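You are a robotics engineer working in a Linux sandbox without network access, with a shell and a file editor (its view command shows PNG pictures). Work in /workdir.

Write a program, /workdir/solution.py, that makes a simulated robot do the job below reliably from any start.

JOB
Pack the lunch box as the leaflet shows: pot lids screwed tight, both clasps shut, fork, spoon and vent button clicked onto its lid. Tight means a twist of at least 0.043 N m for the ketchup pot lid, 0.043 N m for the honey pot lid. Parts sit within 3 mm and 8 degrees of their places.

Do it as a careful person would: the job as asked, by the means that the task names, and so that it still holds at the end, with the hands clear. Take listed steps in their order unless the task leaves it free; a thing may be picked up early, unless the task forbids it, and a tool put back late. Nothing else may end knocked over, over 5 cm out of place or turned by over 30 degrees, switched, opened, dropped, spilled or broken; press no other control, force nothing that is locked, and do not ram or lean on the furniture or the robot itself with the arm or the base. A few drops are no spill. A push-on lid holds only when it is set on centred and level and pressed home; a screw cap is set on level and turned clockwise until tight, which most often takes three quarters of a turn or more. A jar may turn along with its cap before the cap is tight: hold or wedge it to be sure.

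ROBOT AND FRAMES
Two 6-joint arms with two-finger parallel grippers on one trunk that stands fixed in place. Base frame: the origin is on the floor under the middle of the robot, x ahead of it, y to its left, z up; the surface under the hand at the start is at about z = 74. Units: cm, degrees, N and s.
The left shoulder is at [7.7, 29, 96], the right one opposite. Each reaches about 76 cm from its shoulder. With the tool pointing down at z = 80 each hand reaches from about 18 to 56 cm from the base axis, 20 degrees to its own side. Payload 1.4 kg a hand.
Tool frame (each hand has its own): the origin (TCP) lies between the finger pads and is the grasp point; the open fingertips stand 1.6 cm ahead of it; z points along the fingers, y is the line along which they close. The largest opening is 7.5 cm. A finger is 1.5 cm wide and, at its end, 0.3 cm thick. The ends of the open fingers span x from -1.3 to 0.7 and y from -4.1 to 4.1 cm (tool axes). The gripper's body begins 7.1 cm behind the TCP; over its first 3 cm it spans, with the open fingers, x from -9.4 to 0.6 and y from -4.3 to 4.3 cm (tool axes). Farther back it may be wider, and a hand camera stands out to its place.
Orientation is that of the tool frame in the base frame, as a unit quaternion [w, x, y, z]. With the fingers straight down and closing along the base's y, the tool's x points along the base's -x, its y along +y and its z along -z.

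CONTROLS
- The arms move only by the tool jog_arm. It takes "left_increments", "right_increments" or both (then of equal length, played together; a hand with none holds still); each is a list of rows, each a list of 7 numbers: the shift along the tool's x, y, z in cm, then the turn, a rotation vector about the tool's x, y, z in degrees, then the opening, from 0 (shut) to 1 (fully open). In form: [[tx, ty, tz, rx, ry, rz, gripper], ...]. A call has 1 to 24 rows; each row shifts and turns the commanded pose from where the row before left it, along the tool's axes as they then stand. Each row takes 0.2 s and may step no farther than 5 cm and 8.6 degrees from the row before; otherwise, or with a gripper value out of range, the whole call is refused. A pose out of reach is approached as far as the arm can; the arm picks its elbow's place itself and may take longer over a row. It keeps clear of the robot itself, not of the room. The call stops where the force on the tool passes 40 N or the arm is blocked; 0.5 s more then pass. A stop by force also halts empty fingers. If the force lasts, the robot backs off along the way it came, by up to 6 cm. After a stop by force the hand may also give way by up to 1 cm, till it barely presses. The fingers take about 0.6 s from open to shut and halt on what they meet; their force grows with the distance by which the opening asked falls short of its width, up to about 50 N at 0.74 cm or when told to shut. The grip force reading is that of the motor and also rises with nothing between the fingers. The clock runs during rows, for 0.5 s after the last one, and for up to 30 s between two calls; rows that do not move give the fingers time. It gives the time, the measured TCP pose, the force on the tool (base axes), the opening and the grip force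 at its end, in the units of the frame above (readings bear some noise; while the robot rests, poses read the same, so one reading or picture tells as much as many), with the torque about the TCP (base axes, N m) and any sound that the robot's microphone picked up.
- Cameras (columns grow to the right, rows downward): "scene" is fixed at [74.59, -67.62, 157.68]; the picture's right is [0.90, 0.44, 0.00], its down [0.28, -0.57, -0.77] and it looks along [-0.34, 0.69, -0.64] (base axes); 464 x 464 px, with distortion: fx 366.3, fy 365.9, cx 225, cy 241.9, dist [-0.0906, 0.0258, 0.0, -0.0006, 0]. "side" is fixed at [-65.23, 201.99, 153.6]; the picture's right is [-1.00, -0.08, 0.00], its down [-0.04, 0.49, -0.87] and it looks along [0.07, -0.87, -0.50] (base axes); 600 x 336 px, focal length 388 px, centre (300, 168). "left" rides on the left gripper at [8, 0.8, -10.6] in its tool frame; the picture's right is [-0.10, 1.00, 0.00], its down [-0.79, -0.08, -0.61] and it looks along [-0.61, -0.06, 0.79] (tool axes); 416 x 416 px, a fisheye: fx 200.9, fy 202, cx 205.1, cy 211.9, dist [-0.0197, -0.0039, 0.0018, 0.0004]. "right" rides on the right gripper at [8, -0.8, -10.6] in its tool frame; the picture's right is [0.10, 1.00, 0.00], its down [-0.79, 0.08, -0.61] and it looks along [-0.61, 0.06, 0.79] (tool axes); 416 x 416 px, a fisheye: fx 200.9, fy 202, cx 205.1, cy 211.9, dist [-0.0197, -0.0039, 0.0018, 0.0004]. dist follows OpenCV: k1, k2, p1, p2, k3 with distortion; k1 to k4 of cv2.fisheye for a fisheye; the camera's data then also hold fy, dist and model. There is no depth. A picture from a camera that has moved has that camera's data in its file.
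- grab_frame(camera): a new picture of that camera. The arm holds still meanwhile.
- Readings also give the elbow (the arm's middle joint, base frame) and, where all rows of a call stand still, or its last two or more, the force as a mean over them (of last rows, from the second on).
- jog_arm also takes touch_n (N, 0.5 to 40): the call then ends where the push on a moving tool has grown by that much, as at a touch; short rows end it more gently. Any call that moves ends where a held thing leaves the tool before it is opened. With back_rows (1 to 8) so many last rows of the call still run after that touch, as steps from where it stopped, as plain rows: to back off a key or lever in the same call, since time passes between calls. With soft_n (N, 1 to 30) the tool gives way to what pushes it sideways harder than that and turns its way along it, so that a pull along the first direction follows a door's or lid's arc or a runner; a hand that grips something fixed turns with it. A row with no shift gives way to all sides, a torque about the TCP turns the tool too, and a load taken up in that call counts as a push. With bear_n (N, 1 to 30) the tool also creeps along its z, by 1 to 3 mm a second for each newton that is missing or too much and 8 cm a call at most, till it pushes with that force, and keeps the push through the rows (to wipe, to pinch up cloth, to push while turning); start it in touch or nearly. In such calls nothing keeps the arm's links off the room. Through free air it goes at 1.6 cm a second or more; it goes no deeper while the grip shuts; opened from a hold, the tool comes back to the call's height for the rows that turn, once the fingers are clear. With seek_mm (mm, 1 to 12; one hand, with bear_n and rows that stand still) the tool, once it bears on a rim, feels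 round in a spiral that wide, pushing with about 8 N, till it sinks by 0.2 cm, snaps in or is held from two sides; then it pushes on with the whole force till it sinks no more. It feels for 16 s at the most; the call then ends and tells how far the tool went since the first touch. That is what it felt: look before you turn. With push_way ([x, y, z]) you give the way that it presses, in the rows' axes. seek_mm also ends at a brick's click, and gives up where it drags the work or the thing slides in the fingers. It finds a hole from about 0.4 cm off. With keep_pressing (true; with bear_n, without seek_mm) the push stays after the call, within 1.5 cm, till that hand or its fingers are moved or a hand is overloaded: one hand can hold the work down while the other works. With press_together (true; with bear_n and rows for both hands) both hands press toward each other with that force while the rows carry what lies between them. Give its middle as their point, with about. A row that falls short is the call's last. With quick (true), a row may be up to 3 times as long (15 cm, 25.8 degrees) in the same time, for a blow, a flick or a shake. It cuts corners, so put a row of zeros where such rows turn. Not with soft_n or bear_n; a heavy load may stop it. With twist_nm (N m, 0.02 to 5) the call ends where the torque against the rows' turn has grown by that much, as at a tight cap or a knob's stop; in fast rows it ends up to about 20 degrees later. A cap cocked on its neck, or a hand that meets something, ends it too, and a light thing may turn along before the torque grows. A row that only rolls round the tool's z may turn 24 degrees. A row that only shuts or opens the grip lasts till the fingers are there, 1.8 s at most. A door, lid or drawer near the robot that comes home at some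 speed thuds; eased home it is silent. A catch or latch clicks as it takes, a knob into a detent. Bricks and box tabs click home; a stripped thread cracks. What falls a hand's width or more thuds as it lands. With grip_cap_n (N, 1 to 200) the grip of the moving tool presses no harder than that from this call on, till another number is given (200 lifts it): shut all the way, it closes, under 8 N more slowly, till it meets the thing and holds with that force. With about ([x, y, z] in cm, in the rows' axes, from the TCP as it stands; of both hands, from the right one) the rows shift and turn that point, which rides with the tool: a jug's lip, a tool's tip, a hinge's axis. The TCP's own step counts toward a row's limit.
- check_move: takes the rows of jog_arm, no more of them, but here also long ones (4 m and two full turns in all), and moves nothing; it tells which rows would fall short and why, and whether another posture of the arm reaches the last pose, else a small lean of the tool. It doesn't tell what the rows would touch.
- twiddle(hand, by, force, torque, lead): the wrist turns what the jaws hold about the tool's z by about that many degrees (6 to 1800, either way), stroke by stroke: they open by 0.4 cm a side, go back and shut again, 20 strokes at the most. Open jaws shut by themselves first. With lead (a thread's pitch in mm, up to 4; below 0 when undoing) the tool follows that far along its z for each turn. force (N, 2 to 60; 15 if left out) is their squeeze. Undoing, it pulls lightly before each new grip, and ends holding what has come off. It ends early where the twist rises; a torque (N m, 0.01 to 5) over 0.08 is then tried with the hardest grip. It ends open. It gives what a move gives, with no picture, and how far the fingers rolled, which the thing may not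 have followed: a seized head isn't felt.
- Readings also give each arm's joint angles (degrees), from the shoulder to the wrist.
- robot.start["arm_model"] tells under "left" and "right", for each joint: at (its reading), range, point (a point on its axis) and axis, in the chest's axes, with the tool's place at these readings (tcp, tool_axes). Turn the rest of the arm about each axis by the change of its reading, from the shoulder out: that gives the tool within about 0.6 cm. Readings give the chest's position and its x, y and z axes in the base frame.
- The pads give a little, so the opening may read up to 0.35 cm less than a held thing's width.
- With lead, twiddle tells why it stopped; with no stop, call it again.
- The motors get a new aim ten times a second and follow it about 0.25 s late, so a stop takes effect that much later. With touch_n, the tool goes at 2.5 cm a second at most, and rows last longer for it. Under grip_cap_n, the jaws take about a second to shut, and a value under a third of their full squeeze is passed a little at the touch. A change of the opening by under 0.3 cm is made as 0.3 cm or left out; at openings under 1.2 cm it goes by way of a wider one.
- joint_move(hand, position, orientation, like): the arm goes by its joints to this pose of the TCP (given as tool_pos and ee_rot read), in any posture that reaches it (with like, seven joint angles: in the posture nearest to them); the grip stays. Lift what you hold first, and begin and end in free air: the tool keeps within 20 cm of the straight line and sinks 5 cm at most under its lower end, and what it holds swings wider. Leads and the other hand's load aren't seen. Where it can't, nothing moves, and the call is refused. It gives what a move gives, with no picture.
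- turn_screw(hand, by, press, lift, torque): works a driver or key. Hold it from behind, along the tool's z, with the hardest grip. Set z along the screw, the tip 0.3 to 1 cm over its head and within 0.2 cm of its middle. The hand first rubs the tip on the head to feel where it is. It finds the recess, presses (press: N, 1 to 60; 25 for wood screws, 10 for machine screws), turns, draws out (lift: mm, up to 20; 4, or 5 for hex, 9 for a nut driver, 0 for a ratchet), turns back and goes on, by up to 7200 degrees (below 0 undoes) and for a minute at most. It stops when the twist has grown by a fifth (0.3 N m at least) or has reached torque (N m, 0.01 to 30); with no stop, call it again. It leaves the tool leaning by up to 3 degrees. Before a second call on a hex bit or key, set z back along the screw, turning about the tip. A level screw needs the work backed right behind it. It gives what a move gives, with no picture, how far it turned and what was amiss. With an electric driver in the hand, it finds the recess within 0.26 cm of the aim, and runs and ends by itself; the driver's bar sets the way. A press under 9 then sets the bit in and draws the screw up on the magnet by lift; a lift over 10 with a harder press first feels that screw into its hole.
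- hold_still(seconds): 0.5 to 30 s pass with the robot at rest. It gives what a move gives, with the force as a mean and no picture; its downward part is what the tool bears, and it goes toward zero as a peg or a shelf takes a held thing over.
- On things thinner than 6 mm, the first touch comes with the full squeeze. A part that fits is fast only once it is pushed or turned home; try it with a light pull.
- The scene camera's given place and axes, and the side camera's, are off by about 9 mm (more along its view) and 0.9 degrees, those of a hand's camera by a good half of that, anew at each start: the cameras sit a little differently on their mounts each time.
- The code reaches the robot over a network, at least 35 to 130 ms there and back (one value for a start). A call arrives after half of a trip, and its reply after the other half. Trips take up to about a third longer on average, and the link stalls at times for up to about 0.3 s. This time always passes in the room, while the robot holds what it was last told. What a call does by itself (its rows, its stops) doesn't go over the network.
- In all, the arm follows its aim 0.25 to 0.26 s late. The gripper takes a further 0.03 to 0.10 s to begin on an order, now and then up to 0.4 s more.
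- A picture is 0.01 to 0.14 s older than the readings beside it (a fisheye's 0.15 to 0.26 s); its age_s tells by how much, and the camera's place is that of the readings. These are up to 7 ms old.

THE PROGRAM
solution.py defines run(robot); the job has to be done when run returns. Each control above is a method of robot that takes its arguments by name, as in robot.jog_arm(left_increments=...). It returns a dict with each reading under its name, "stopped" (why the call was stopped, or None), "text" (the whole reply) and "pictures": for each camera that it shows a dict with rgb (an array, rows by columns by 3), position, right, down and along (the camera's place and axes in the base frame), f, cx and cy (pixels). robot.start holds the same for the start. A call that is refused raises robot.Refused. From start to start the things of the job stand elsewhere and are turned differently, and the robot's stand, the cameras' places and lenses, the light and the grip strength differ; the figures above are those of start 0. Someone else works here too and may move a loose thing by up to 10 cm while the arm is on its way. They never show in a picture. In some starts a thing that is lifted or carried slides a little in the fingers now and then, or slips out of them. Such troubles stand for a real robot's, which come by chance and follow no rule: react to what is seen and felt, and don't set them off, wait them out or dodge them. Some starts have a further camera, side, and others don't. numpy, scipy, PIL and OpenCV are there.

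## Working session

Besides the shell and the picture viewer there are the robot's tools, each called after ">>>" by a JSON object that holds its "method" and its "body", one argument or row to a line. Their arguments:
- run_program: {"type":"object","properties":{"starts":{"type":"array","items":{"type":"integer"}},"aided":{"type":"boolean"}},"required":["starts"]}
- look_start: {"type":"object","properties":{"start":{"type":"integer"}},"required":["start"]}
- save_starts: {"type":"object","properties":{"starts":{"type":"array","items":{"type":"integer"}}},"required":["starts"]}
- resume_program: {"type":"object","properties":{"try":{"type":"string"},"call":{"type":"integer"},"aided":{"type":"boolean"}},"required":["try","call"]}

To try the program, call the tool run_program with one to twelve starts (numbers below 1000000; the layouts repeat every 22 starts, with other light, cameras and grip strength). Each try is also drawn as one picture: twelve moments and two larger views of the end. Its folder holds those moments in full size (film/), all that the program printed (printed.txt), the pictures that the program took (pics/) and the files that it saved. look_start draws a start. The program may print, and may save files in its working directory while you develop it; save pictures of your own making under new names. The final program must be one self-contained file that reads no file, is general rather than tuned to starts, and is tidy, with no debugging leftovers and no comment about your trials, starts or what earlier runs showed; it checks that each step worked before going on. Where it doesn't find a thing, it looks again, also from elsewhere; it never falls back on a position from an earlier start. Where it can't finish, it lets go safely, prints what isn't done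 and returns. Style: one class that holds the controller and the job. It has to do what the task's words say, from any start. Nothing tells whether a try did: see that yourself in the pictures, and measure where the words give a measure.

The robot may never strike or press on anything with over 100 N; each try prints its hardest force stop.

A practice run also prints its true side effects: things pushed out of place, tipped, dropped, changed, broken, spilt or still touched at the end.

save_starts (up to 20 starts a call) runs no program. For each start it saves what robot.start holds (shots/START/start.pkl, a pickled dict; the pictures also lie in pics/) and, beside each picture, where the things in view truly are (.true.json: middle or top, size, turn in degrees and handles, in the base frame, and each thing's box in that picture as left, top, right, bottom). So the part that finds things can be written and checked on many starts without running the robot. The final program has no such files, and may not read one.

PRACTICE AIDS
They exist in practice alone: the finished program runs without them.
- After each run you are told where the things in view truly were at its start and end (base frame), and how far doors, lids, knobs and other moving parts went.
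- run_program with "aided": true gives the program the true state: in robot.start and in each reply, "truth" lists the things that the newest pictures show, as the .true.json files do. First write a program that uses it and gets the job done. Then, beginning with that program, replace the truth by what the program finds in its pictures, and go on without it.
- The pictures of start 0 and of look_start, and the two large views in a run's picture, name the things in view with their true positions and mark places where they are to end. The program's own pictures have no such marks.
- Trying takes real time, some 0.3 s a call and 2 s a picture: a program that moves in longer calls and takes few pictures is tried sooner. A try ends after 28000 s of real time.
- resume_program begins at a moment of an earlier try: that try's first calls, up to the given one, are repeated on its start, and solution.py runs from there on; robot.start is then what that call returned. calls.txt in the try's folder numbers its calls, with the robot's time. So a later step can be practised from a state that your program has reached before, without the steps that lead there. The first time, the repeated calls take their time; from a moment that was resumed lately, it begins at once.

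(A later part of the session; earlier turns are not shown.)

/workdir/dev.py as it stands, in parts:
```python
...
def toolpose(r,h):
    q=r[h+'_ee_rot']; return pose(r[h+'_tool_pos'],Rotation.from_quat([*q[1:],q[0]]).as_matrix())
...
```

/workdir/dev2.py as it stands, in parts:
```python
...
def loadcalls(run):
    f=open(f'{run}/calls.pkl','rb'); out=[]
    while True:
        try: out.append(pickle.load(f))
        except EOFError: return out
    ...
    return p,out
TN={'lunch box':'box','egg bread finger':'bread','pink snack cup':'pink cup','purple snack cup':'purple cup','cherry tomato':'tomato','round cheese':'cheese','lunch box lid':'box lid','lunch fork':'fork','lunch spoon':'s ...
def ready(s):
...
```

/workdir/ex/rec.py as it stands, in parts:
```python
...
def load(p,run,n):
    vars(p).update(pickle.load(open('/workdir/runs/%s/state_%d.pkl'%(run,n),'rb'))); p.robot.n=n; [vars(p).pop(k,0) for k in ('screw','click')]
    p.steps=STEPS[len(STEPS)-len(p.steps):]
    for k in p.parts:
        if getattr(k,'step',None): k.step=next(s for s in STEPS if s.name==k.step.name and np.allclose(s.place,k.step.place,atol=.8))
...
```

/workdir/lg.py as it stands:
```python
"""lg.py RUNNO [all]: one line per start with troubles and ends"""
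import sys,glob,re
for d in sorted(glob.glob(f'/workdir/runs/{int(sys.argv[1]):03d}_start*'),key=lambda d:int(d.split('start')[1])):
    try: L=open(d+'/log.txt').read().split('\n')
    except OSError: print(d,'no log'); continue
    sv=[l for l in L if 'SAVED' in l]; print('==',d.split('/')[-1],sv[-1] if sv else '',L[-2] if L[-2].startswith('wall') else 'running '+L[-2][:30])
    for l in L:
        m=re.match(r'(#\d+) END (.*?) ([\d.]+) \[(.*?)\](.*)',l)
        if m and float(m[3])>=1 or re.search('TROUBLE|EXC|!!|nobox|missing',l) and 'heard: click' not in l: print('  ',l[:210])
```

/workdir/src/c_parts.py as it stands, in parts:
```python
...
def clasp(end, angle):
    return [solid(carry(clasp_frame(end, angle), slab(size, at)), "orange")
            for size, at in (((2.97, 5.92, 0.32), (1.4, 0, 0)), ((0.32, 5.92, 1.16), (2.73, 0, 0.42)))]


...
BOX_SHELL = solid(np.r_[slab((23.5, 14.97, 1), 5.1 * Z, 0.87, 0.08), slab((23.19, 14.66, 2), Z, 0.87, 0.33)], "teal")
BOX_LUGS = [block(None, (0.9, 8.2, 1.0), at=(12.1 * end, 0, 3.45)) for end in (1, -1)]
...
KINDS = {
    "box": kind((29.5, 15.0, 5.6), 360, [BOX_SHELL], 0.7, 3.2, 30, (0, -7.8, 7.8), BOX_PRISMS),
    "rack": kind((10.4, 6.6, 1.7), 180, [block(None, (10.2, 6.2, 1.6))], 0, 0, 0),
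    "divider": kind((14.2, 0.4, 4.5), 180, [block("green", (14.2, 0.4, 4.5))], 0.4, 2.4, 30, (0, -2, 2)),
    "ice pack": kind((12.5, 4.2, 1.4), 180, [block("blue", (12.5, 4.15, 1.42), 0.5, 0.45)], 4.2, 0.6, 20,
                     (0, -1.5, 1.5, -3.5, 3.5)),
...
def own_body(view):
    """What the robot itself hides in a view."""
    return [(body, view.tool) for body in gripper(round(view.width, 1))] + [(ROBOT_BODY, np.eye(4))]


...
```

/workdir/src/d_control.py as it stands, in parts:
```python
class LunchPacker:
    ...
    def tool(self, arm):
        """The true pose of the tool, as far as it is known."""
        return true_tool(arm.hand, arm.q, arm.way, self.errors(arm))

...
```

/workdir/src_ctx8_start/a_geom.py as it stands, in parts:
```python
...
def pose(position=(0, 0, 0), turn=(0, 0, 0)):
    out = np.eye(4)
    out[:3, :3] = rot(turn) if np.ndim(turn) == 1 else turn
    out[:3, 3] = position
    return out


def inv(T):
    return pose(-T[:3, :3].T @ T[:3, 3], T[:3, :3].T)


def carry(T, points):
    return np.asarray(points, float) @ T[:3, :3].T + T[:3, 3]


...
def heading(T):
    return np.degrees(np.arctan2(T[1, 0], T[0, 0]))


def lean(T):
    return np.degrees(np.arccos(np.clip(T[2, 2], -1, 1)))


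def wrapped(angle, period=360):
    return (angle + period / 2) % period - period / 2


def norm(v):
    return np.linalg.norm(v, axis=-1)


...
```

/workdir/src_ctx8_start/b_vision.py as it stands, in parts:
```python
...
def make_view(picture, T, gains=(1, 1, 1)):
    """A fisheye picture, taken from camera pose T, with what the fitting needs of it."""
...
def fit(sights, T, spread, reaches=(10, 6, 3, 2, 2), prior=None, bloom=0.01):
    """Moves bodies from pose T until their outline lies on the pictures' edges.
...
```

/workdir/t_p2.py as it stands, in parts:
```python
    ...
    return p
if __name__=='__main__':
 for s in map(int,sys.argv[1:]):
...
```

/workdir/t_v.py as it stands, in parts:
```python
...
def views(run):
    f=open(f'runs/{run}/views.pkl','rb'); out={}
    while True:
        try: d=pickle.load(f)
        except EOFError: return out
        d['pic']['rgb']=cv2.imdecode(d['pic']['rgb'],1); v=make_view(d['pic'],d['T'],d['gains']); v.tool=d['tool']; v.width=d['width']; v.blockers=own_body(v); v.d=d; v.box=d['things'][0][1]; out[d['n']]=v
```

```bash
cd /workdir
for s in 6 4 1; do echo == $s; awk '/SAVED box/{f=1} f{print} /TROUBLE/{if(f)exit}' runs/037_start$s/log.txt | grep -v -e inspect -e ' down' | cut -c1-130 | head -24; done
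```

```text
== 6
#146 SAVED box
#146 PLAN divider right 0.83 14.00 1.50
#148 locate divider [0.06 .00 -.09 -.46 .06 .04] 0.05 0.89 0.27
#153 picked [0.02 -.06 .12 -.12 -.19 -.25] 0.33 29.80
#156 measure divider [0.04 .01 -.00 .08 .22 .49] 1.00 0.20
#161 measure divider [0.00 .00 .00 .08 -.19 -.11] 1.00 0.20
#164 aligned [-.06 .03 5.35 .44 .11 -.04]
#172 rib [-.20 .35 4.91 .80 .17 .00]
#173 in [-.48 .71 4.52 1.74 .79 -.04]
#174 put [-1.02 1.18 2.43 3.12 1.93 .31] 67.41 1.50
== 4
#164 SAVED box
#164 PLAN divider right 0.79 14.00 1.50
#167 locate divider [-.05 .11 -.06 -.38 .14 .12] 0.33 0.98 0.20
#172 picked [0.08 -.02 .13 -.11 -.25 -.05] 0.34 33.10
#175 measure divider [-.01 -.00 -.04 .16 .87 .13] 0.99 0.17
#178 measure divider [0.00 .00 -.00 -.08 -.00 .01] 1.00 0.22
#187 aligned [-.01 .01 5.17 -.13 .18 -.07]
#200 rib [-.12 .22 4.97 .13 .32 -.06]
#201 in [-.29 .73 4.49 2.13 .37 -.01]
#202 put [-.50 1.13 2.95 3.15 1.23 -.09] 73.60 1.50
#207 END divider 2.82 [-.60 .25 .38 -.07 -.43 1.36] [-4.41 .91 .40 -1.00 24.0]
#207 PLAN divider left 0.17 0.00 1.50
#215 picked [0.28 .00 .20 -.33 -.18 .25] 0.34 33.70
#218 measure divider [0.02 -.11 -.02 -.75 -8.24 1.67] 0.72 0.34
#222 measure divider [-.00 -.02 -.00 .15 -.14 .25] 0.68 0.30
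#224 aligned [0.08 .16 5.69 .68 -.07 -.10]
#230 rib [-.14 -.12 4.20 -.39 .78 -.02]
#231 in [0.02 .07 3.15 .12 .16 -.20]
#232 put [0.18 .24 1.06 .47 -.18 .28] 64.80 1.50
#237 END divider 1.63 [0.35 .12 .19 .18 -5.31 .19] [-3.87 2.33 .30 4.00 28.0]
#237 PLAN divider left 0.16 0.00 1.50
#244 picked [0.14 .01 .19 -.06 -.24 -.04] 0.34 32.80
#247 measure divider [0.02 -.09 -.01 -.68 -4.63 2.23] 0.57 0.32
#256 measure divider [0.00 -.02 -.00 -.01 -.13 .31] 0.56 0.30
== 1
#154 SAVED box
#154 PLAN divider right 1.02 14.00 1.50
#156 locate divider [-.02 -.00 .05 -.48 .30 -.03] 0.04 0.91 0.18
#162 picked [-.08 -.05 .31 .09 -.27 -.13] 0.32 29.10
#165 measure divider [-.09 -.01 .00 .10 .26 .02] 0.98 0.22
#170 measure divider [-.01 .00 .00 -.02 -.05 -.00] 0.98 0.20
#172 aligned [-.19 .18 6.02 .44 .44 -.14]
#182 rib [0.00 .03 4.16 -.38 -.55 -.12]
#183 in [-.06 .09 3.27 .05 .08 -.14]
#184 put [-.13 .04 .17 .31 .34 -.03] 82.10 1.50
#189 END divider 0.86 [-.20 -.02 -.02 .05 3.27 -.15] [-3.88 -.08 .40 .00 .00]
#189 SAVED divider
#189 PLAN divider right 1.05 14.00 1.50
#191 locate divider [-.04 .03 .05 .19 .48 .22] 0.09 0.98 0.29
#200 picked [-.14 .09 -.10 -.10 .37 .03] 0.34 28.40
#203 measure divider [0.00 -.00 .00 -.02 .26 -.01] 0.97 0.18
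#208 measure divider [-.00 .00 -.00 -.04 .02 .05] 0.98 0.16
#209 aligned [-.19 .19 5.87 .44 .53 .04]
#223 rib [-.37 .54 4.92 .24 .06 -.16]
#224 in [-.41 .24 3.70 .48 .63 -.05]
#225 put [-.61 .59 2.37 1.47 1.21 .16] 99.89 1.50
```

```bash
cd /workdir && cat t_v.py; cat > t_d1.py <<'E'
"""estimate against truth for noted views: t_d1.py RUNNO name word"""
from dev2 import *
def noted(d):
    f=open(d+'/views.pkl','rb'); out=[]
    while True:
        try: out.append(pickle.load(f))
        except EOFError: return out
def tlocal(tr,name):
    b=[t for t in tr if t['name']=='lunch box']
    if not b: return []
    B=pose(np.subtract(b[0]['centre'],(0,0,2.8)),b[0]['yaw']*Z)
    return [np.r_[carry(inv(B),t['centre']),wrapped(t['yaw']-b[0]['yaw'],180),t['tilt']] for t in tr if TN.get(t['name'],t['name'])==name]
def mk(d):
    pic=dict(d['pic']); pic['rgb']=cv2.imdecode(pic['rgb'],1); v=make_view(pic,d['T'],d['gains']); v.tool=d['tool']; v.width=d['width']; v.blockers=own_body(v)
    if d['held']: v.blockers+=[(b,v.tool@d['held'][1]) for b in KINDS[d['held'][0]].bodies]
    return v
if __name__=='__main__':
  name=sys.argv[2]
  for run in sorted(glob.glob(f'runs/{int(sys.argv[1]):03d}_start*')):
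    C=loadcalls(run); k=0
    for d in noted(run):
        if not d['part'] or d['part'][0]!=name or sys.argv[3] not in d['line']: continue
        v=mk(d); B=fit([(v,[BOX_SHELL]+BOX_LUGS+clasp(1,-6.)+clasp(-1,-6.))],d['things'][0][1],(.3,.3,.1,.3,.3,1),(5,3,2,2)).T
        L=inv(B)@d['part'][1]; m=carry(L,KINDS[name].size[2]/2*Z); tl=tlocal(C[d['n']][2].get('truth',[]),name)
        if not tl: continue
        t=min(tl,key=lambda t:norm(t[:3]-m)); cam=carry(inv(B),v.T[:3,3])
        if t[4]<5: print(run[-2:],d['n'],'est',m,'err',m-t[:3],'lean %.1f/%d'%(lean(L),t[4]),'camside',np.sign(cam[1]))
E
python3 t_d1.py 37 divider measure | head -40
```

```text
from dev2 import *
def views(run):
    f=open(f'runs/{run}/views.pkl','rb'); out={}
    while True:
        try: d=pickle.load(f)
        except EOFError: return out
        d['pic']['rgb']=cv2.imdecode(d['pic']['rgb'],1); v=make_view(d['pic'],d['T'],d['gains']); v.tool=d['tool']; v.width=d['width']; v.blockers=own_body(v); v.d=d; v.box=d['things'][0][1]; out[d['n']]=v
t0 159 est [-3.9  -0.1   9.59] err [ 0.17 -0.05  0.09] lean 0.2/0 camside -1.0
t0 163 est [-4.06  0.25  8.54] err [ 0.08 -0.06  0.14] lean 0.6/1 camside -1.0
t0 199 est [-3.67  0.18  9.32] err [ 0.05 -0.05  0.12] lean 1.0/0 camside -1.0
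t0 209 est [-3.68  0.08  8.5 ] err [ 0.09 -0.07  0.2 ] lean 0.4/1 camside -1.0
t0 237 est [-3.84  0.11  9.41] err [-0.03  0.06  0.71] lean 1.6/3 camside -1.0
t0 241 est [-3.72  0.06  8.34] err [-0.    0.04  0.74] lean 1.8/2 camside -1.0
t0 272 est [3.7  0.06 9.13] err [-0.05 -0.02  0.13] lean 0.5/0 camside -1.0
t0 275 est [ 3.82 -0.02  7.88] err [-0.03 -0.06  0.08] lean 0.7/1 camside -1.0
t1 165 est [-3.81  0.33  9.31] err [0.04 0.09 0.01] lean 0.1/0 camside -1.0
t1 170 est [-4.19  0.15  8.68] err [ 0.03  0.1  -0.02] lean 0.9/1 camside -1.0
t1 203 est [4.05 0.01 9.09] err [ 0.02  0.11 -0.01] lean 0.5/0 camside -1.0
t1 208 est [3.7  0.16 8.5 ] err [0.01 0.13 0.  ] lean 0.8/1 camside -1.0
t2 286 est [-3.65  0.04  9.2 ] err [-0.06  0.09  0.1 ] lean 0.6/0 camside -1.0
t2 289 est [-3.9   0.03  8.11] err [-0.01  0.02  0.01] lean 0.6/1 camside -1.0
t2 330 est [-3.75  0.13  9.04] err [0.02 0.05 0.24] lean 1.3/0 camside -1.0
t2 334 est [-3.89 -0.01  8.08] err [-0.   -0.02  0.18] lean 0.3/1 camside -1.0
t2 366 est [-3.66  0.17  9.26] err [ 0.08 -0.02 -0.04] lean 0.3/0 camside -1.0
t2 370 est [-3.89  0.    7.88] err [-0.   -0.01 -0.02] lean 0.3/1 camside -1.0
t2 405 est [ 3.94 -0.51  8.79] err [ 0.06  0.01 -0.01] lean 1.1/1 camside -1.0
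t2 409 est [3.89 0.11 8.22] err [ 0.09 -0.    0.02] lean 1.1/1 camside -1.0
t4 175 est [-3.72  0.07  9.37] err [ 0.04 -0.08  0.07] lean 0.7/0 camside -1.0
t4 178 est [-3.85 -0.04  7.79] err [ 0.05 -0.01  0.09] lean 0.2/1 camside -1.0
t5 141 est [-3.81  0.08  9.16] err [ 0.05  0.03 -0.04] lean 0.3/0 camside 1.0
t5 144 est [-3.76  0.13  8.32] err [0.05 0.21 0.02] lean 1.0/1 camside 1.0
t5 183 est [-3.89 -0.25  9.3 ] err [-0.01  0.01  0.2 ] lean 1.0/0 camside 1.0
t5 186 est [-3.86 -0.08  8.29] err [-0.01  0.09  0.19] lean 0.5/1 camside 1.0
t5 218 est [4.13 0.31 9.04] err [-0.01  0.04  0.04] lean 0.4/1 camside 1.0
t5 225 est [ 3.96 -0.    7.96] err [ 0.   -0.01  0.06] lean 0.3/0 camside 1.0
t5 258 est [ 4.02 -0.35  9.55] err [-0.05 -0.02  0.15] lean 0.8/0 camside 1.0
t5 263 est [3.91 0.07 8.1 ] err [-0.14  0.09  0.2 ] lean 0.3/1 camside 1.0
t6 156 est [-3.62 -0.1   8.81] err [0.05 0.03 0.01] lean 1.0/1 camside -1.0
t6 161 est [-4.02  0.03  8.03] err [ 0.03 -0.01  0.03] lean 0.5/0 camside -1.0
```

```bash
cd /workdir && cat > t_path.py <<'E'
"""t_path.py RUNDIR hand viewcall a-b : path of the held part in the box frame from the readings, anchored at a noted view"""
from t_d1 import *
run,h,n0=sys.argv[1],sys.argv[2],int(sys.argv[3]); a,b=map(int,sys.argv[4].split('-')); C=loadcalls(run); off=int(sys.argv[5]) if sys.argv[5:] else 0
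d=[d for d in noted(run) if d['n']==n0 and d['part']][0]
def rd(n):
    while h+'_tool_pos' not in C[n-off][2]: n-=1
    return toolpose(C[n-off][2],h),C[n-off][2]
K=d['tool']@inv(rd(n0)[0]); H=inv(d['tool'])@d['part'][1]; B=d['things'][0][1]
for n in range(a,b+1):
    if C[n-off][0]=='grab_frame': print(n,'pic',tlocal(C[n-off][2].get('truth',[]),d['part'][0])); continue
    T,r=rd(n); L=inv(B)@K@T@H; print(n,L[:3,3],'tilt',np.degrees(L[:2,2]),'yaw %.1f'%wrapped(heading(L),90),'q',np.delete(r[h+'_joint angles'],2),'F',np.array(r[h+'_wrist_force']))
E
python3 t_path.py runs/037_start6 right 161 157-174; python3 t_path.py runs/037_start4 right 178 176-200 | cut -c1-110
```

```text
157 [-4.05  0.1   5.64] tilt [ 0.19 -0.31] yaw 0.1 q [45.3 49.8 62.4 55.8 97.1 37.1] F [4.4 4.9 0. ]
158 [-3.97 -0.03  5.42] tilt [-0.04 -0.07] yaw 0.2 q [45.3 49.9 62.8 55.6 97.2 37. ] F [3.7 3.9 1.3]
159 [-3.94 -0.08  5.42] tilt [-0.04 -0.07] yaw 0.2 q [45.4 49.8 62.9 55.6 97.2 37. ] F [ 4.8  4.4 -0.7]
160 [-4.02  0.    5.8 ] tilt [ 0.17 -0.43] yaw 0.2 q [45.4 49.4 62.9 55.7 97.2 37. ] F [ 1.2 -0.6 -0.7]
161 pic [array([26.88, 10.53,  2.7 , -8.  ,  0.  ]), array([-4.04,  0.03,  8.  ,  0.  ,  0.  ])]
162 [-3.96  0.01  5.77] tilt [ 0.1  -0.42] yaw -0.1 q [45.3 49.4 63.  55.7 97.3 37.3] F [4.5 4.9 0.6]
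163 [-3.96  0.    5.76] tilt [ 0.1  -0.42] yaw -0.1 q [45.3 49.4 63.  55.7 97.3 37.3] F [2.2 1.7 0.1]
164 [-3.9   0.06  5.76] tilt [ 0.1  -0.42] yaw -0.1 q [45.3 49.4 63.  55.7 97.3 37.3] F [ 2.6  2.6 -0.6]
165 [-3.83 -0.07  5.7 ] tilt [-0.13 -0.18] yaw -0.0 q [45.3 49.4 63.  55.9 97.4 37.2] F [-3.8 -3.6 -1.7]
166 [-3.77 -0.05  5.55] tilt [-0.25 -0.17] yaw -0.0 q [45.3 49.6 63.  55.9 97.4 37.2] F [-1.2 -1.5 -0.1]
167 [-3.86  0.02  5.6 ] tilt [-0.12 -0.29] yaw -0.1 q [45.3 49.6 63.  55.7 97.4 37.3] F [-0.5 -1.5 -0.7]
168 [-4.19  0.4   5.65] tilt [ 0.51 -1.14] yaw -0.0 q [45.3 49.6 63.  54.7 97.4 37.3] F [3.4 3.3 0.4]
169 [-3.97  0.15  5.59] tilt [ 0.08 -0.66] yaw -0.1 q [45.3 49.6 62.9 55.4 97.5 37.2] F [-4.5 -5.6 -1. ]
170 [-4.04  0.28  5.61] tilt [ 0.2  -0.78] yaw -0.2 q [45.3 49.6 62.9 55.1 97.5 37.2] F [-3.2 -2.8 -1.2]
171 [-3.99  0.26  5.41] tilt [ 0.08 -0.77] yaw -0.1 q [45.3 49.9 62.9 55.1 97.5 37.2] F [-4.6 -5.6  1.4]
172 [-4.06  0.38  5.35] tilt [ 0.08 -0.77] yaw -0.1 q [45.3 50.1 62.7 54.9 97.5 37.2] F [-3.  -3.7  3.3]
173 [-4.41  0.7   4.96] tilt [ 0.83 -1.75] yaw -0.1 q [45.4 50.  63.8 52.7 97.6 37.3] F [0.8 1.6 7. ]
174 [-4.98  1.17  2.87] tilt [ 2.09 -3.09] yaw 0.3 q [45.6 50.8 67.4 46.5 97.4 37.2] F [-1.3  0.5 11.2]
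176 [-3.85  0.01  5.63] tilt [-0.01  0.13] yaw 0.3 q [46.  46.4 68.8 49.1 95.7 31.9] F [ 4.5  4.1 -0.1]
177 [-3.88 -0.04  5.58] tilt [0.12 0.23] yaw 0.3 q [46.  46.4 68.9 49.  95.4 31.9] F [ 0.5  0.3 -0.9]
178 pic [array([ 19.99,   9.24,   2.7 , -12.  ,   0.  ]), array([-3.91, -0.02,  7.7 ,  0.  ,  1.  ])]
179 [-3.88  0.03  5.59] tilt [0.12 0.11] yaw 0.2 q [46.  46.4 68.9 49.  95.5 31.9] F [ 1.6  1.6 -1. ]
180 [-3.83  0.06  5.59] tilt [0.24 0.09] yaw 0.1 q [45.9 46.4 68.9 49.  95.5 32.1] F [-1.5 -1.4 -0.2]
181 [-3.82  0.03  5.59] tilt [0.26 0.2 ] yaw 0.1 q [45.8 46.4 68.9 48.9 95.4 32. ] F [-3.2 -2.7 -0.9]
182 [-3.82  0.04  5.6 ] tilt [0.24 0.09] yaw 0.1 q [45.8 46.4 68.9 48.9 95.4 32. ] F [-3.4 -3.2 -0.9]
183 [-3.83  0.05  5.6 ] tilt [0.24 0.09] yaw 0.1 q [45.8 46.4 68.9 48.9 95.4 32. ] F [-2.2 -1.9 -1.3]
184 [-3.86  0.05  5.61] tilt [0.29 0.07] yaw -0.2 q [45.9 46.4 68.9 49.  95.4 32.3] F [-0.6 -1.6 -0.6]
185 [-3.86  0.06  5.61] tilt [0.29 0.07] yaw -0.2 q [45.9 46.4 68.9 49.  95.4 32.3] F [-0.6 -1.3 -1. ]
186 [-3.86  0.06  5.63] tilt [0.29 0.07] yaw -0.2 q [45.8 46.4 68.8 49.  95.4 32.3] F [0.5 0.9 0.2]
187 [-3.96  0.03  5.58] tilt [0.27 0.08] yaw -0.1 q [45.9 46.4 68.8 49.  95.4 32.3] F [ 1.4  0.2 -0.2]
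188 [-3.87 -0.06  5.5 ] tilt [0.05 0.22] yaw -0.0 q [46.  46.5 68.9 49.  95.4 32.3] F [-3.8 -3.8 -0.2]
189 [-3.86 -0.04  5.5 ] tilt [0.16 0.21] yaw -0.0 q [45.9 46.5 68.9 49.  95.4 32.3] F [-3.8 -4.1 -0.7]
190 [-3.96  0.27  5.53] tilt [ 0.46 -0.28] yaw -0.1 q [45.8 46.5 68.9 48.4 95.4 32.2] F [-1.9 -2.8 -0.7]
191 [-4.02  0.22  5.53] tilt [ 0.46 -0.28] yaw -0.1 q [45.9 46.5 68.9 48.4 95.4 32.3] F [-0.9 -1.5  0. ]
192 [-4.02  0.22  5.53] tilt [ 0.46 -0.28] yaw -0.1 q [45.9 46.5 68.9 48.4 95.4 32.3] F [-1.1 -0.9  0. ]
193 [-4.01  0.22  5.53] tilt [ 0.47 -0.29] yaw -0.2 q [45.9 46.5 68.9 48.4 95.4 32.3] F [-3.5 -2.6 -0.2]
194 [-4.12  0.39  5.61] tilt [ 0.57 -0.42] yaw -0.2 q [45.9 46.6 68.5 48.4 95.4 32.3] F [-0.6  0.2 -0.5]
195 [-4.01  0.29  5.55] tilt [ 0.47 -0.29] yaw -0.2 q [45.8 46.6 68.7 48.6 95.4 32.3] F [1.9 3.4 0.4]
196 [-3.99  0.29  5.54] tilt [ 0.47 -0.29] yaw -0.2 q [45.9 46.6 68.7 48.6 95.4 32.3] F [-1.1  0.4  0.2]
197 [-3.99  0.29  5.54] tilt [ 0.47 -0.29] yaw -0.2 q [45.9 46.6 68.7 48.6 95.4 32.3] F [ 0.1 -0.1  0. ]
198 [-4.05  0.24  5.52] tilt [ 0.47 -0.17] yaw -0.1 q [45.9 46.7 68.7 48.6 95.4 32.3] F [-0.7 -1.8 -0.2]
199 [-4.05  0.21  5.42] tilt [ 0.47 -0.17] yaw -0.1 q [45.9 46.7 68.7 48.5 95.4 32.3] F [-0.6 -0.8  3.7]
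200 [-4.01  0.24  5.39] tilt [ 0.36 -0.16] yaw -0.1 q [45.9 46.8 68.7 48.4 95.4 32.3] F [-0.4 -0.8  4.7]
```

```bash
cd /workdir && for s in 0 1 2 4 5; do echo == $s; grep -e ' rib' -e ' in \[' -e 'END divider' -e ' put' runs/037_start$s/log.txt | awk '/ rib/{r=$0;f=1} / in /{i=$3" "$4" "$5} / put/{p=$3" "$4" "$5} /END divider/{print r,"| in",i,"| put",p,"|",$11,$12,$13,$14,$15,$16,$17,$18,$19,$20}' | cut -c1-170; done; ls v/*.pkl | head -3
```

```text
== 0
#181 rib [-.05 .07 4.21 -.80 -.50 -.06] | in [-.07 .06 3.13 | put [-.04 .05 .13 | [-3.90 .09 .40 .00 .00]     
#220 rib [0.02 .04 4.15 -.65 .67 .15] | in [-.01 .07 3.25 | put [0.08 .03 .18 | [-3.90 .09 .40 .00 .00]     
#251 rib [-.06 .01 4.18 .99 .85 -.15] | in [-.04 .07 3.22 | put [0.09 .06 .58 | [-3.90 .09 .40 .00 .00]     
#283 rib [-.07 .34 4.95 1.16 .04 .02] | in [-.21 .77 4.82 | put [-.16 .12 2.48 | [3.73 .75 .40 1.00 23.0] [-3.90 .09 .40 .00 .00]
#313 rib [0.05 -.21 3.98 -.57 -.30 .05] | in [-.17 .26 3.34 | put [-.02 .28 .24 | [3.87 .58 .40 .00 23.0] [-3.90 .09 .40 .00 .00]
#348 rib [0.02 -.02 4.33 -.01 .08 .00] | in [0.09 .03 3.31 | put [-.04 .03 .76 | [3.95 .76 .40 -1.00 23.0] [-3.90 .09 .40 .00 .00]
== 1
#182 rib [0.00 .03 4.16 -.38 -.55 -.12] | in [-.06 .09 3.27 | put [-.13 .04 .17 | [-3.88 -.08 .40 .00 .00]     
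== 2
#313 rib [0.02 -.03 3.86 -.44 -.21 .08] | in [0.05 -.01 3.22 | put [0.03 .03 .06 | [-3.88 .01 .40 .00 .00]     
#349 rib [-.07 .03 4.08 -.38 .21 .18] | in [-.03 .03 3.08 | put [-.06 .06 .51 | [-3.96 .13 .40 .00 .00]     
#388 rib [-.10 .21 4.94 .39 .15 .10] | in [-.00 -.22 3.73 | put [0.03 -.15 2.20 | [-3.94 .22 .40 -1.00 22.0]     
#416 rib [-.13 1.00 4.82 1.81 -.12 -.01] | in [-.19 .88 4.02 | put [-.13 .63 2.22 | [-3.92 .32 .40 -1.00 22.0] [3.76 .84 .40 .00 24.0]
#454 rib [-.04 .03 4.26 .68 .52 -.08] | in [-.05 .82 3.63 | put [-.07 .82 1.43 | [-3.92 .32 .40 -1.00 22.0] [1.79 2.18 .40 -90.0 89.0]
== 4
#200 rib [-.12 .22 4.97 .13 .32 -.06] | in [-.29 .73 4.49 | put [-.50 1.13 2.95 | [-4.41 .91 .40 -1.00 24.0]     
#230 rib [-.14 -.12 4.20 -.39 .78 -.02] | in [0.02 .07 3.15 | put [0.18 .24 1.06 | [-3.87 2.33 .30 4.00 28.0]     
== 5
#166 rib [0.01 .02 4.02 .79 .29 .03] | in [0.05 .02 3.23 | put [0.05 -.01 -.00 | [-3.86 .05 .40 -180.0 .00]     
#201 rib [-.00 -.33 5.07 -.23 .36 .09] | in [0.01 .10 4.02 | put [-.01 .36 2.49 | [-6.68 -.06 .40 158.0 5.00]     
#241 rib [0.01 .03 4.08 .63 .69 -.03] | in [0.01 -.08 3.33 | put [0.04 -.04 .02 | [-6.68 -.06 .40 158.0 5.00] [3.93 -.09 .40 -180.0 .00]
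#280 rib [0.12 -.40 5.11 -.38 .26 .01] | in [0.00 -.00 4.00 | put [-.00 .27 2.54 | [-6.68 -.06 .40 158.0 5.00] [3.63 -.42 .40 178.0 23.0]
#313 rib [-.06 .10 3.97 -.13 -.32 .03] | in [0.06 -.27 3.22 | put [0.04 -.27 .59 | [-7.66 .12 .30 160.0 38.0] [4.42 -.54 .40 -178.0 24.0]
v/cal0.pkl
v/cal1.pkl
v/cal10.pkl
```

```bash
cd /workdir && awk '/^#355 SAVED/{f=1} f{print} /^#684/{exit}' runs/037_start0/log.txt | grep -v -e SAVED -e ' down' | awk '!/inspect/ || !(s[$1$2$3]++)' | cut -c1-135; grep -h "inspect divider" runs/037_start[0-6]/log.txt | awk '!(s[$1]++){print $1,$10,$11}' | tr '\n' ';'
```

```text
#355 PLAN ice pack right 1.67 7.00 1.50
#358 locate ice pack [-.03 .04 .13 -.41 -.19 -.08] 0.02 1.00 0.15
#363 picked [0.00 .15 .14 .09 .11 -.08] 4.17 18.80
#367 slid? [0.12 -.00 .46 .10 .50 -.27] 0.96 0.94
#367 measure ice pack [0.12 -.00 .46 .10 .50 -.27] 0.90 0.21
#372 put [0.00 -.00 .71 -.06 .12 -.08] 54.22 0.27
#377 inspect ice pack [0.01 .12 .07 -.03 .49 -.40] 0.95 0.40 (np.float32(0.7439845), np.float32(218.73145))
#377 END ice pack 0.51 [0.01 .12 .07 -.03 .49 -.40] [-7.80 .19 .40 .00 .00]
#377 PLAN bread right 0.75 14.00 1.50
#379 locate bread [0.07 .03 .14 -.69 .09 .08] 0.21 0.96 0.38
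#384 picked [-.02 .05 .17 .17 .11 -.07] 3.46 1.00
#387 measure bread [-.01 .01 .05 -.44 -1.18 .08] 0.78 0.40
#397 put [0.02 .01 .23 .06 -.10 .01] 65.13 0.81
#402 inspect bread [0.04 -.07 .03 -.51 2.07 .80] 0.90 0.38 (np.float32(0.6962431), np.float32(205.39171))
#402 END bread 0.35 [0.04 -.07 .03 -.51 2.07 .80] [-7.79 -.04 1.80 -179.0 .00]
#402 PLAN bread right 1.18 21.00 1.50
#404 locate bread [0.23 .08 -.16 -.03 .00 .02] 0.07 0.97 0.31
#409 picked [0.01 .04 -.01 .27 .58 .06] 3.25 4.50
#412 measure bread [-.07 .02 -.01 .20 -.29 -.56] 0.78 0.35
#418 put [-.04 .01 .06 .08 .13 .05] 78.38 1.21
#423 inspect bread [0.05 -.06 .11 -1.78 .57 -.60] 0.94 0.36 (np.float32(0.62002206), np.float32(178.56635))
#423 END bread 0.36 [0.05 -.06 .11 -1.78 .57 -.60] [-7.79 -.04 3.40 .00 .00] [-7.79 -.04 1.80 -179.0 .00]
#423 PLAN purple cup left 0.16 15.18 1.50
#426 locate purple cup [-.08 -.11 -.09 -.45 -.06 .91] 0.05 0.87 0.28
#432 picked [-.07 .15 .02 .33 -.13 -.18] 0.38 36.60
#435 slid? [-.08 .33 .15 1.54 .54 -.56] 0.94 0.87
#435 measure purple cup [-.08 .33 .15 1.54 .54 -.56] 0.98 0.41
#442 put [0.04 .06 .24 .33 .30 -.11] 76.86 1.29
#447 inspect purple cup [0.04 -.19 .08 .69 .45 -1.04] 0.89 0.33 (np.float32(0.9297293), np.float32(253.8161))
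#447 END purple cup 0.83 [0.04 -.19 .08 .69 .45 -1.04] [-.01 -3.72 .40 -147.0 .00]
#447 PLAN pink cup right 0.49 13.50 1.50
#450 locate pink cup [0.16 -.09 .03 -.07 -.15 .55] 0.08 0.96 0.34
#455 picked [0.30 -.02 .16 -.32 -.29 .57] 0.53 9.50
#459 slid? [-.38 .28 .26 4.34 4.15 -2.21] 0.93 0.36
#459 measure pink cup [-.38 .28 .26 4.34 4.15 -2.21] 0.97 0.40
#468 put [0.04 -.00 .07 -.67 .07 .08] 82.82 0.57
#473 inspect pink cup [0.40 .13 .10 .34 -.32 1.02] 0.94 0.32 (np.float32(0.8722016), np.float32(236.36664))
#473 END pink cup 1.81 [0.40 .13 .10 .34 -.32 1.02] [0.37 3.78 .40 27.0 .00]
#473 PLAN pink cup left 0.49 15.18 0.86
#476 inspect pink cup [-.07 -.02 -.00 -.14 .03 .38] 0.85 0.32 (np.float32(0.88757056), np.float32(244.96948))
#483 picked [0.15 .00 .29 -.05 .12 -.22] 0.35 17.60
#484 !! [] stopped in row 4 (left hand): the held thing left the tool; the commanded pose is now the measured one
#486 slid? [-.07 -.20 .05 -3.74 .64 .38] 0.31 0.27
#486 measure pink cup [-.07 -.20 .05 -3.74 .64 .38] 0.30 0.29
#490 !! [] stopped in row 2 (left hand): the force on the tool passed its limit at 40 N (the readings are from after the 
#495 put [-.11 -.05 .27 .73 .42 .04] 87.38 0.67
#500 inspect pink cup [0.10 .79 .10 .59 .59 -.07] 0.88 0.32 (np.float32(0.8886361), np.float32(244.37494))
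#500 END pink cup 3.46 [0.10 .79 .10 .59 .59 -.07] [0.11 4.44 .40 21.0 .00]
#500 PLAN pink cup left 0.42 13.50 1.02
#502 inspect pink cup [-.04 -.01 .00 -.07 -.14 .20] 0.91 0.37 (np.float32(0.9051222), np.float32(237.14203))
#507 picked [-.00 .17 .24 .10 .08 .15] 0.53 2.90
#510 measure pink cup [0.00 -.24 .16 -.68 .49 .39] 0.82 0.40
#522 put [-.15 -.19 .36 .47 .12 .09] 81.30 0.57
#527 inspect pink cup [-.03 .02 .08 .99 -.67 -.14] 0.89 0.34 (np.float32(0.91401994), np.float32(254.09755))
#527 END pink cup 0.27 [-.03 .02 .08 .99 -.67 -.14] [-.03 3.62 .40 35.0 .00]
#527 PLAN cheese left 1.21 7.00 1.50
#529 locate cheese [-.12 .07 -.07 .01 .00 1.26] 0.01 0.94 0.24
#534 picked [-.04 .09 -.07 .05 .43 .32] 3.15 6.40
#537 measure cheese [0.02 -.01 -.06 .20 -.13 -.03] 0.99 0.27
#543 put [0.00 .04 1.27 -.01 .22 .11] 79.18 0
#548 inspect cheese [-.04 .03 .09 .04 .28 -.97] 0.86 0.33 (np.float32(0.8882321), np.float32(229.16388))
#548 END cheese 0.37 [-.01 -.08 .09 .04 .28 -.97] [0.03 -3.62 .80 3.00 .00]
#548 PLAN tomato left 0.68 7.00 1.50
#551 locate tomato [-.09 -.04 -.01 -.00 -.02 -.94] 0.01 1.00 0.17
#556 picked [0.20 -.19 .22 -.48 -.23 -.01] 2.80 7.10
#559 measure tomato [-.06 -.01 .01 -.16 .16 .03] 1.00 0.35
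#573 put [0.02 .00 .10 -.25 -.10 .14] 67.29 0
#578 inspect tomato [-.03 -.00 .01 -.53 .09 -1.46] 0.85 0.44 (np.float32(0.9292254), np.float32(236.02325))
#578 END tomato 0.21 [-.05 .01 .01 -.53 .09 -1.46] [-.12 3.67 .80 66.0 .00]
#578 PLAN honey pot left 1.71 14.00 1.50
#580 locate honey pot [-.08 -.03 -.03 .13 .19 -1.07] 0.05 0.94 0.31
#587 picked [-.13 -.09 .04 -.54 .81 .09] 4.03 8.00
#591 measure honey pot [-.02 -.04 -.01 1.27 .41 -.10] 0.85 0.39
#603 measure honey pot [-.03 -.03 -.02 .52 .02 -.01] 0.79 0.36
#608 aligned [0.48 .18 1.92 .01 -.79 -.10]
#612 sunk [1.28 -.04 .60 -.45 -1.62 -.50]
#617 measure honey pot [0.01 -.00 .01 -.22 .01 .09] 0.75 0.44
#625 aligned [0.10 -.01 .72 .90 -.16 .13]
#629 sunk [0.31 -.02 .26 .80 -.13 .06]
#629 put [0.31 -.02 .26 .80 -.13 .06] 59.92 0.30
#634 inspect honey pot [0.07 .08 .34 -.95 3.11 -1.18] 0.72 0.51 (np.float32(0.9396053), np.float32(175.70619))
#634 END honey pot 1.13 [0.07 .08 .34 -.95 3.11 -1.18] [7.86 -3.50 .10 147.0 19.0]
#634 PLAN honey pot right 0.73 0.00 0.64
#638 inspect honey pot [0.07 .03 .02 .02 .07 -.19] 0.68 0.49 (np.float32(0.92143565), np.float32(209.1659))
#644 picked [-.05 -.07 -.13 -.34 .15 .30] 3.99 12.90
#647 measure honey pot [-.17 .03 -.01 .07 -.08 -.24] 0.60 0.52
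#656 measure honey pot [-.01 .00 -.00 -.01 -.01 -.15] 0.72 0.60
#666 aligned [0.00 .01 .64 .06 1.73 .12]
#670 sunk [0.06 -.15 .38 -.74 1.76 .05]
#684 nobox (np.float32(0.41072598), np.float32(96.10988))
#188 0.97 0.23;#191 0.96 0.31;#227 0.95 0.27;#229 0.90 0.45;#258 0.94 0.26;#290 0.48 0.41;#292 0.87 0.50;#320 0.50 0.43;#322 0.97 0.45;#355 0.49 0.43;#189 0.96 0.28;#230 0.26 0.31;#356 0.82 0.26;#358 0.92 0.22;#395 0.54 0.36;#423 0.39 0.38;#425 0.73 0.34;#461 0.45 0.33;#463 0.38 0.16;#504 0.02 0.53;#553 0.03 0.44;#603 0.03 0.57;#653 0.03 0.58;#703 0.03 0.48;#207 0.38 0.37;#210 0.87 0.39;#237 0.44 0.48;#239 0.49 0.20;#273 0.23 0.22;#354 0.16 0.31;#403 0.42 0.18;#173 0.97 0.27;#175 1.00 0.19;#208 0.36 0.32;#248 0.88 0.27;#250 0.99 0.25;#287 0.48 0.39;#289 0.55 0.41;#179 0.27 0.40;
```

```bash
cd /workdir && wc -l src/*.py
```

```text
   200 src/a_geom.py
   314 src/b_vision.py
   284 src/c_parts.py
   208 src/d_control.py
    44 src/e_see.py
    30 src/f_views.py
   146 src/g_survey.py
   104 src/h_find.py
   175 src/i_plan.py
   191 src/j_handle.py
   256 src/k_steps.py
    50 src/l_job.py
  2002 total
```

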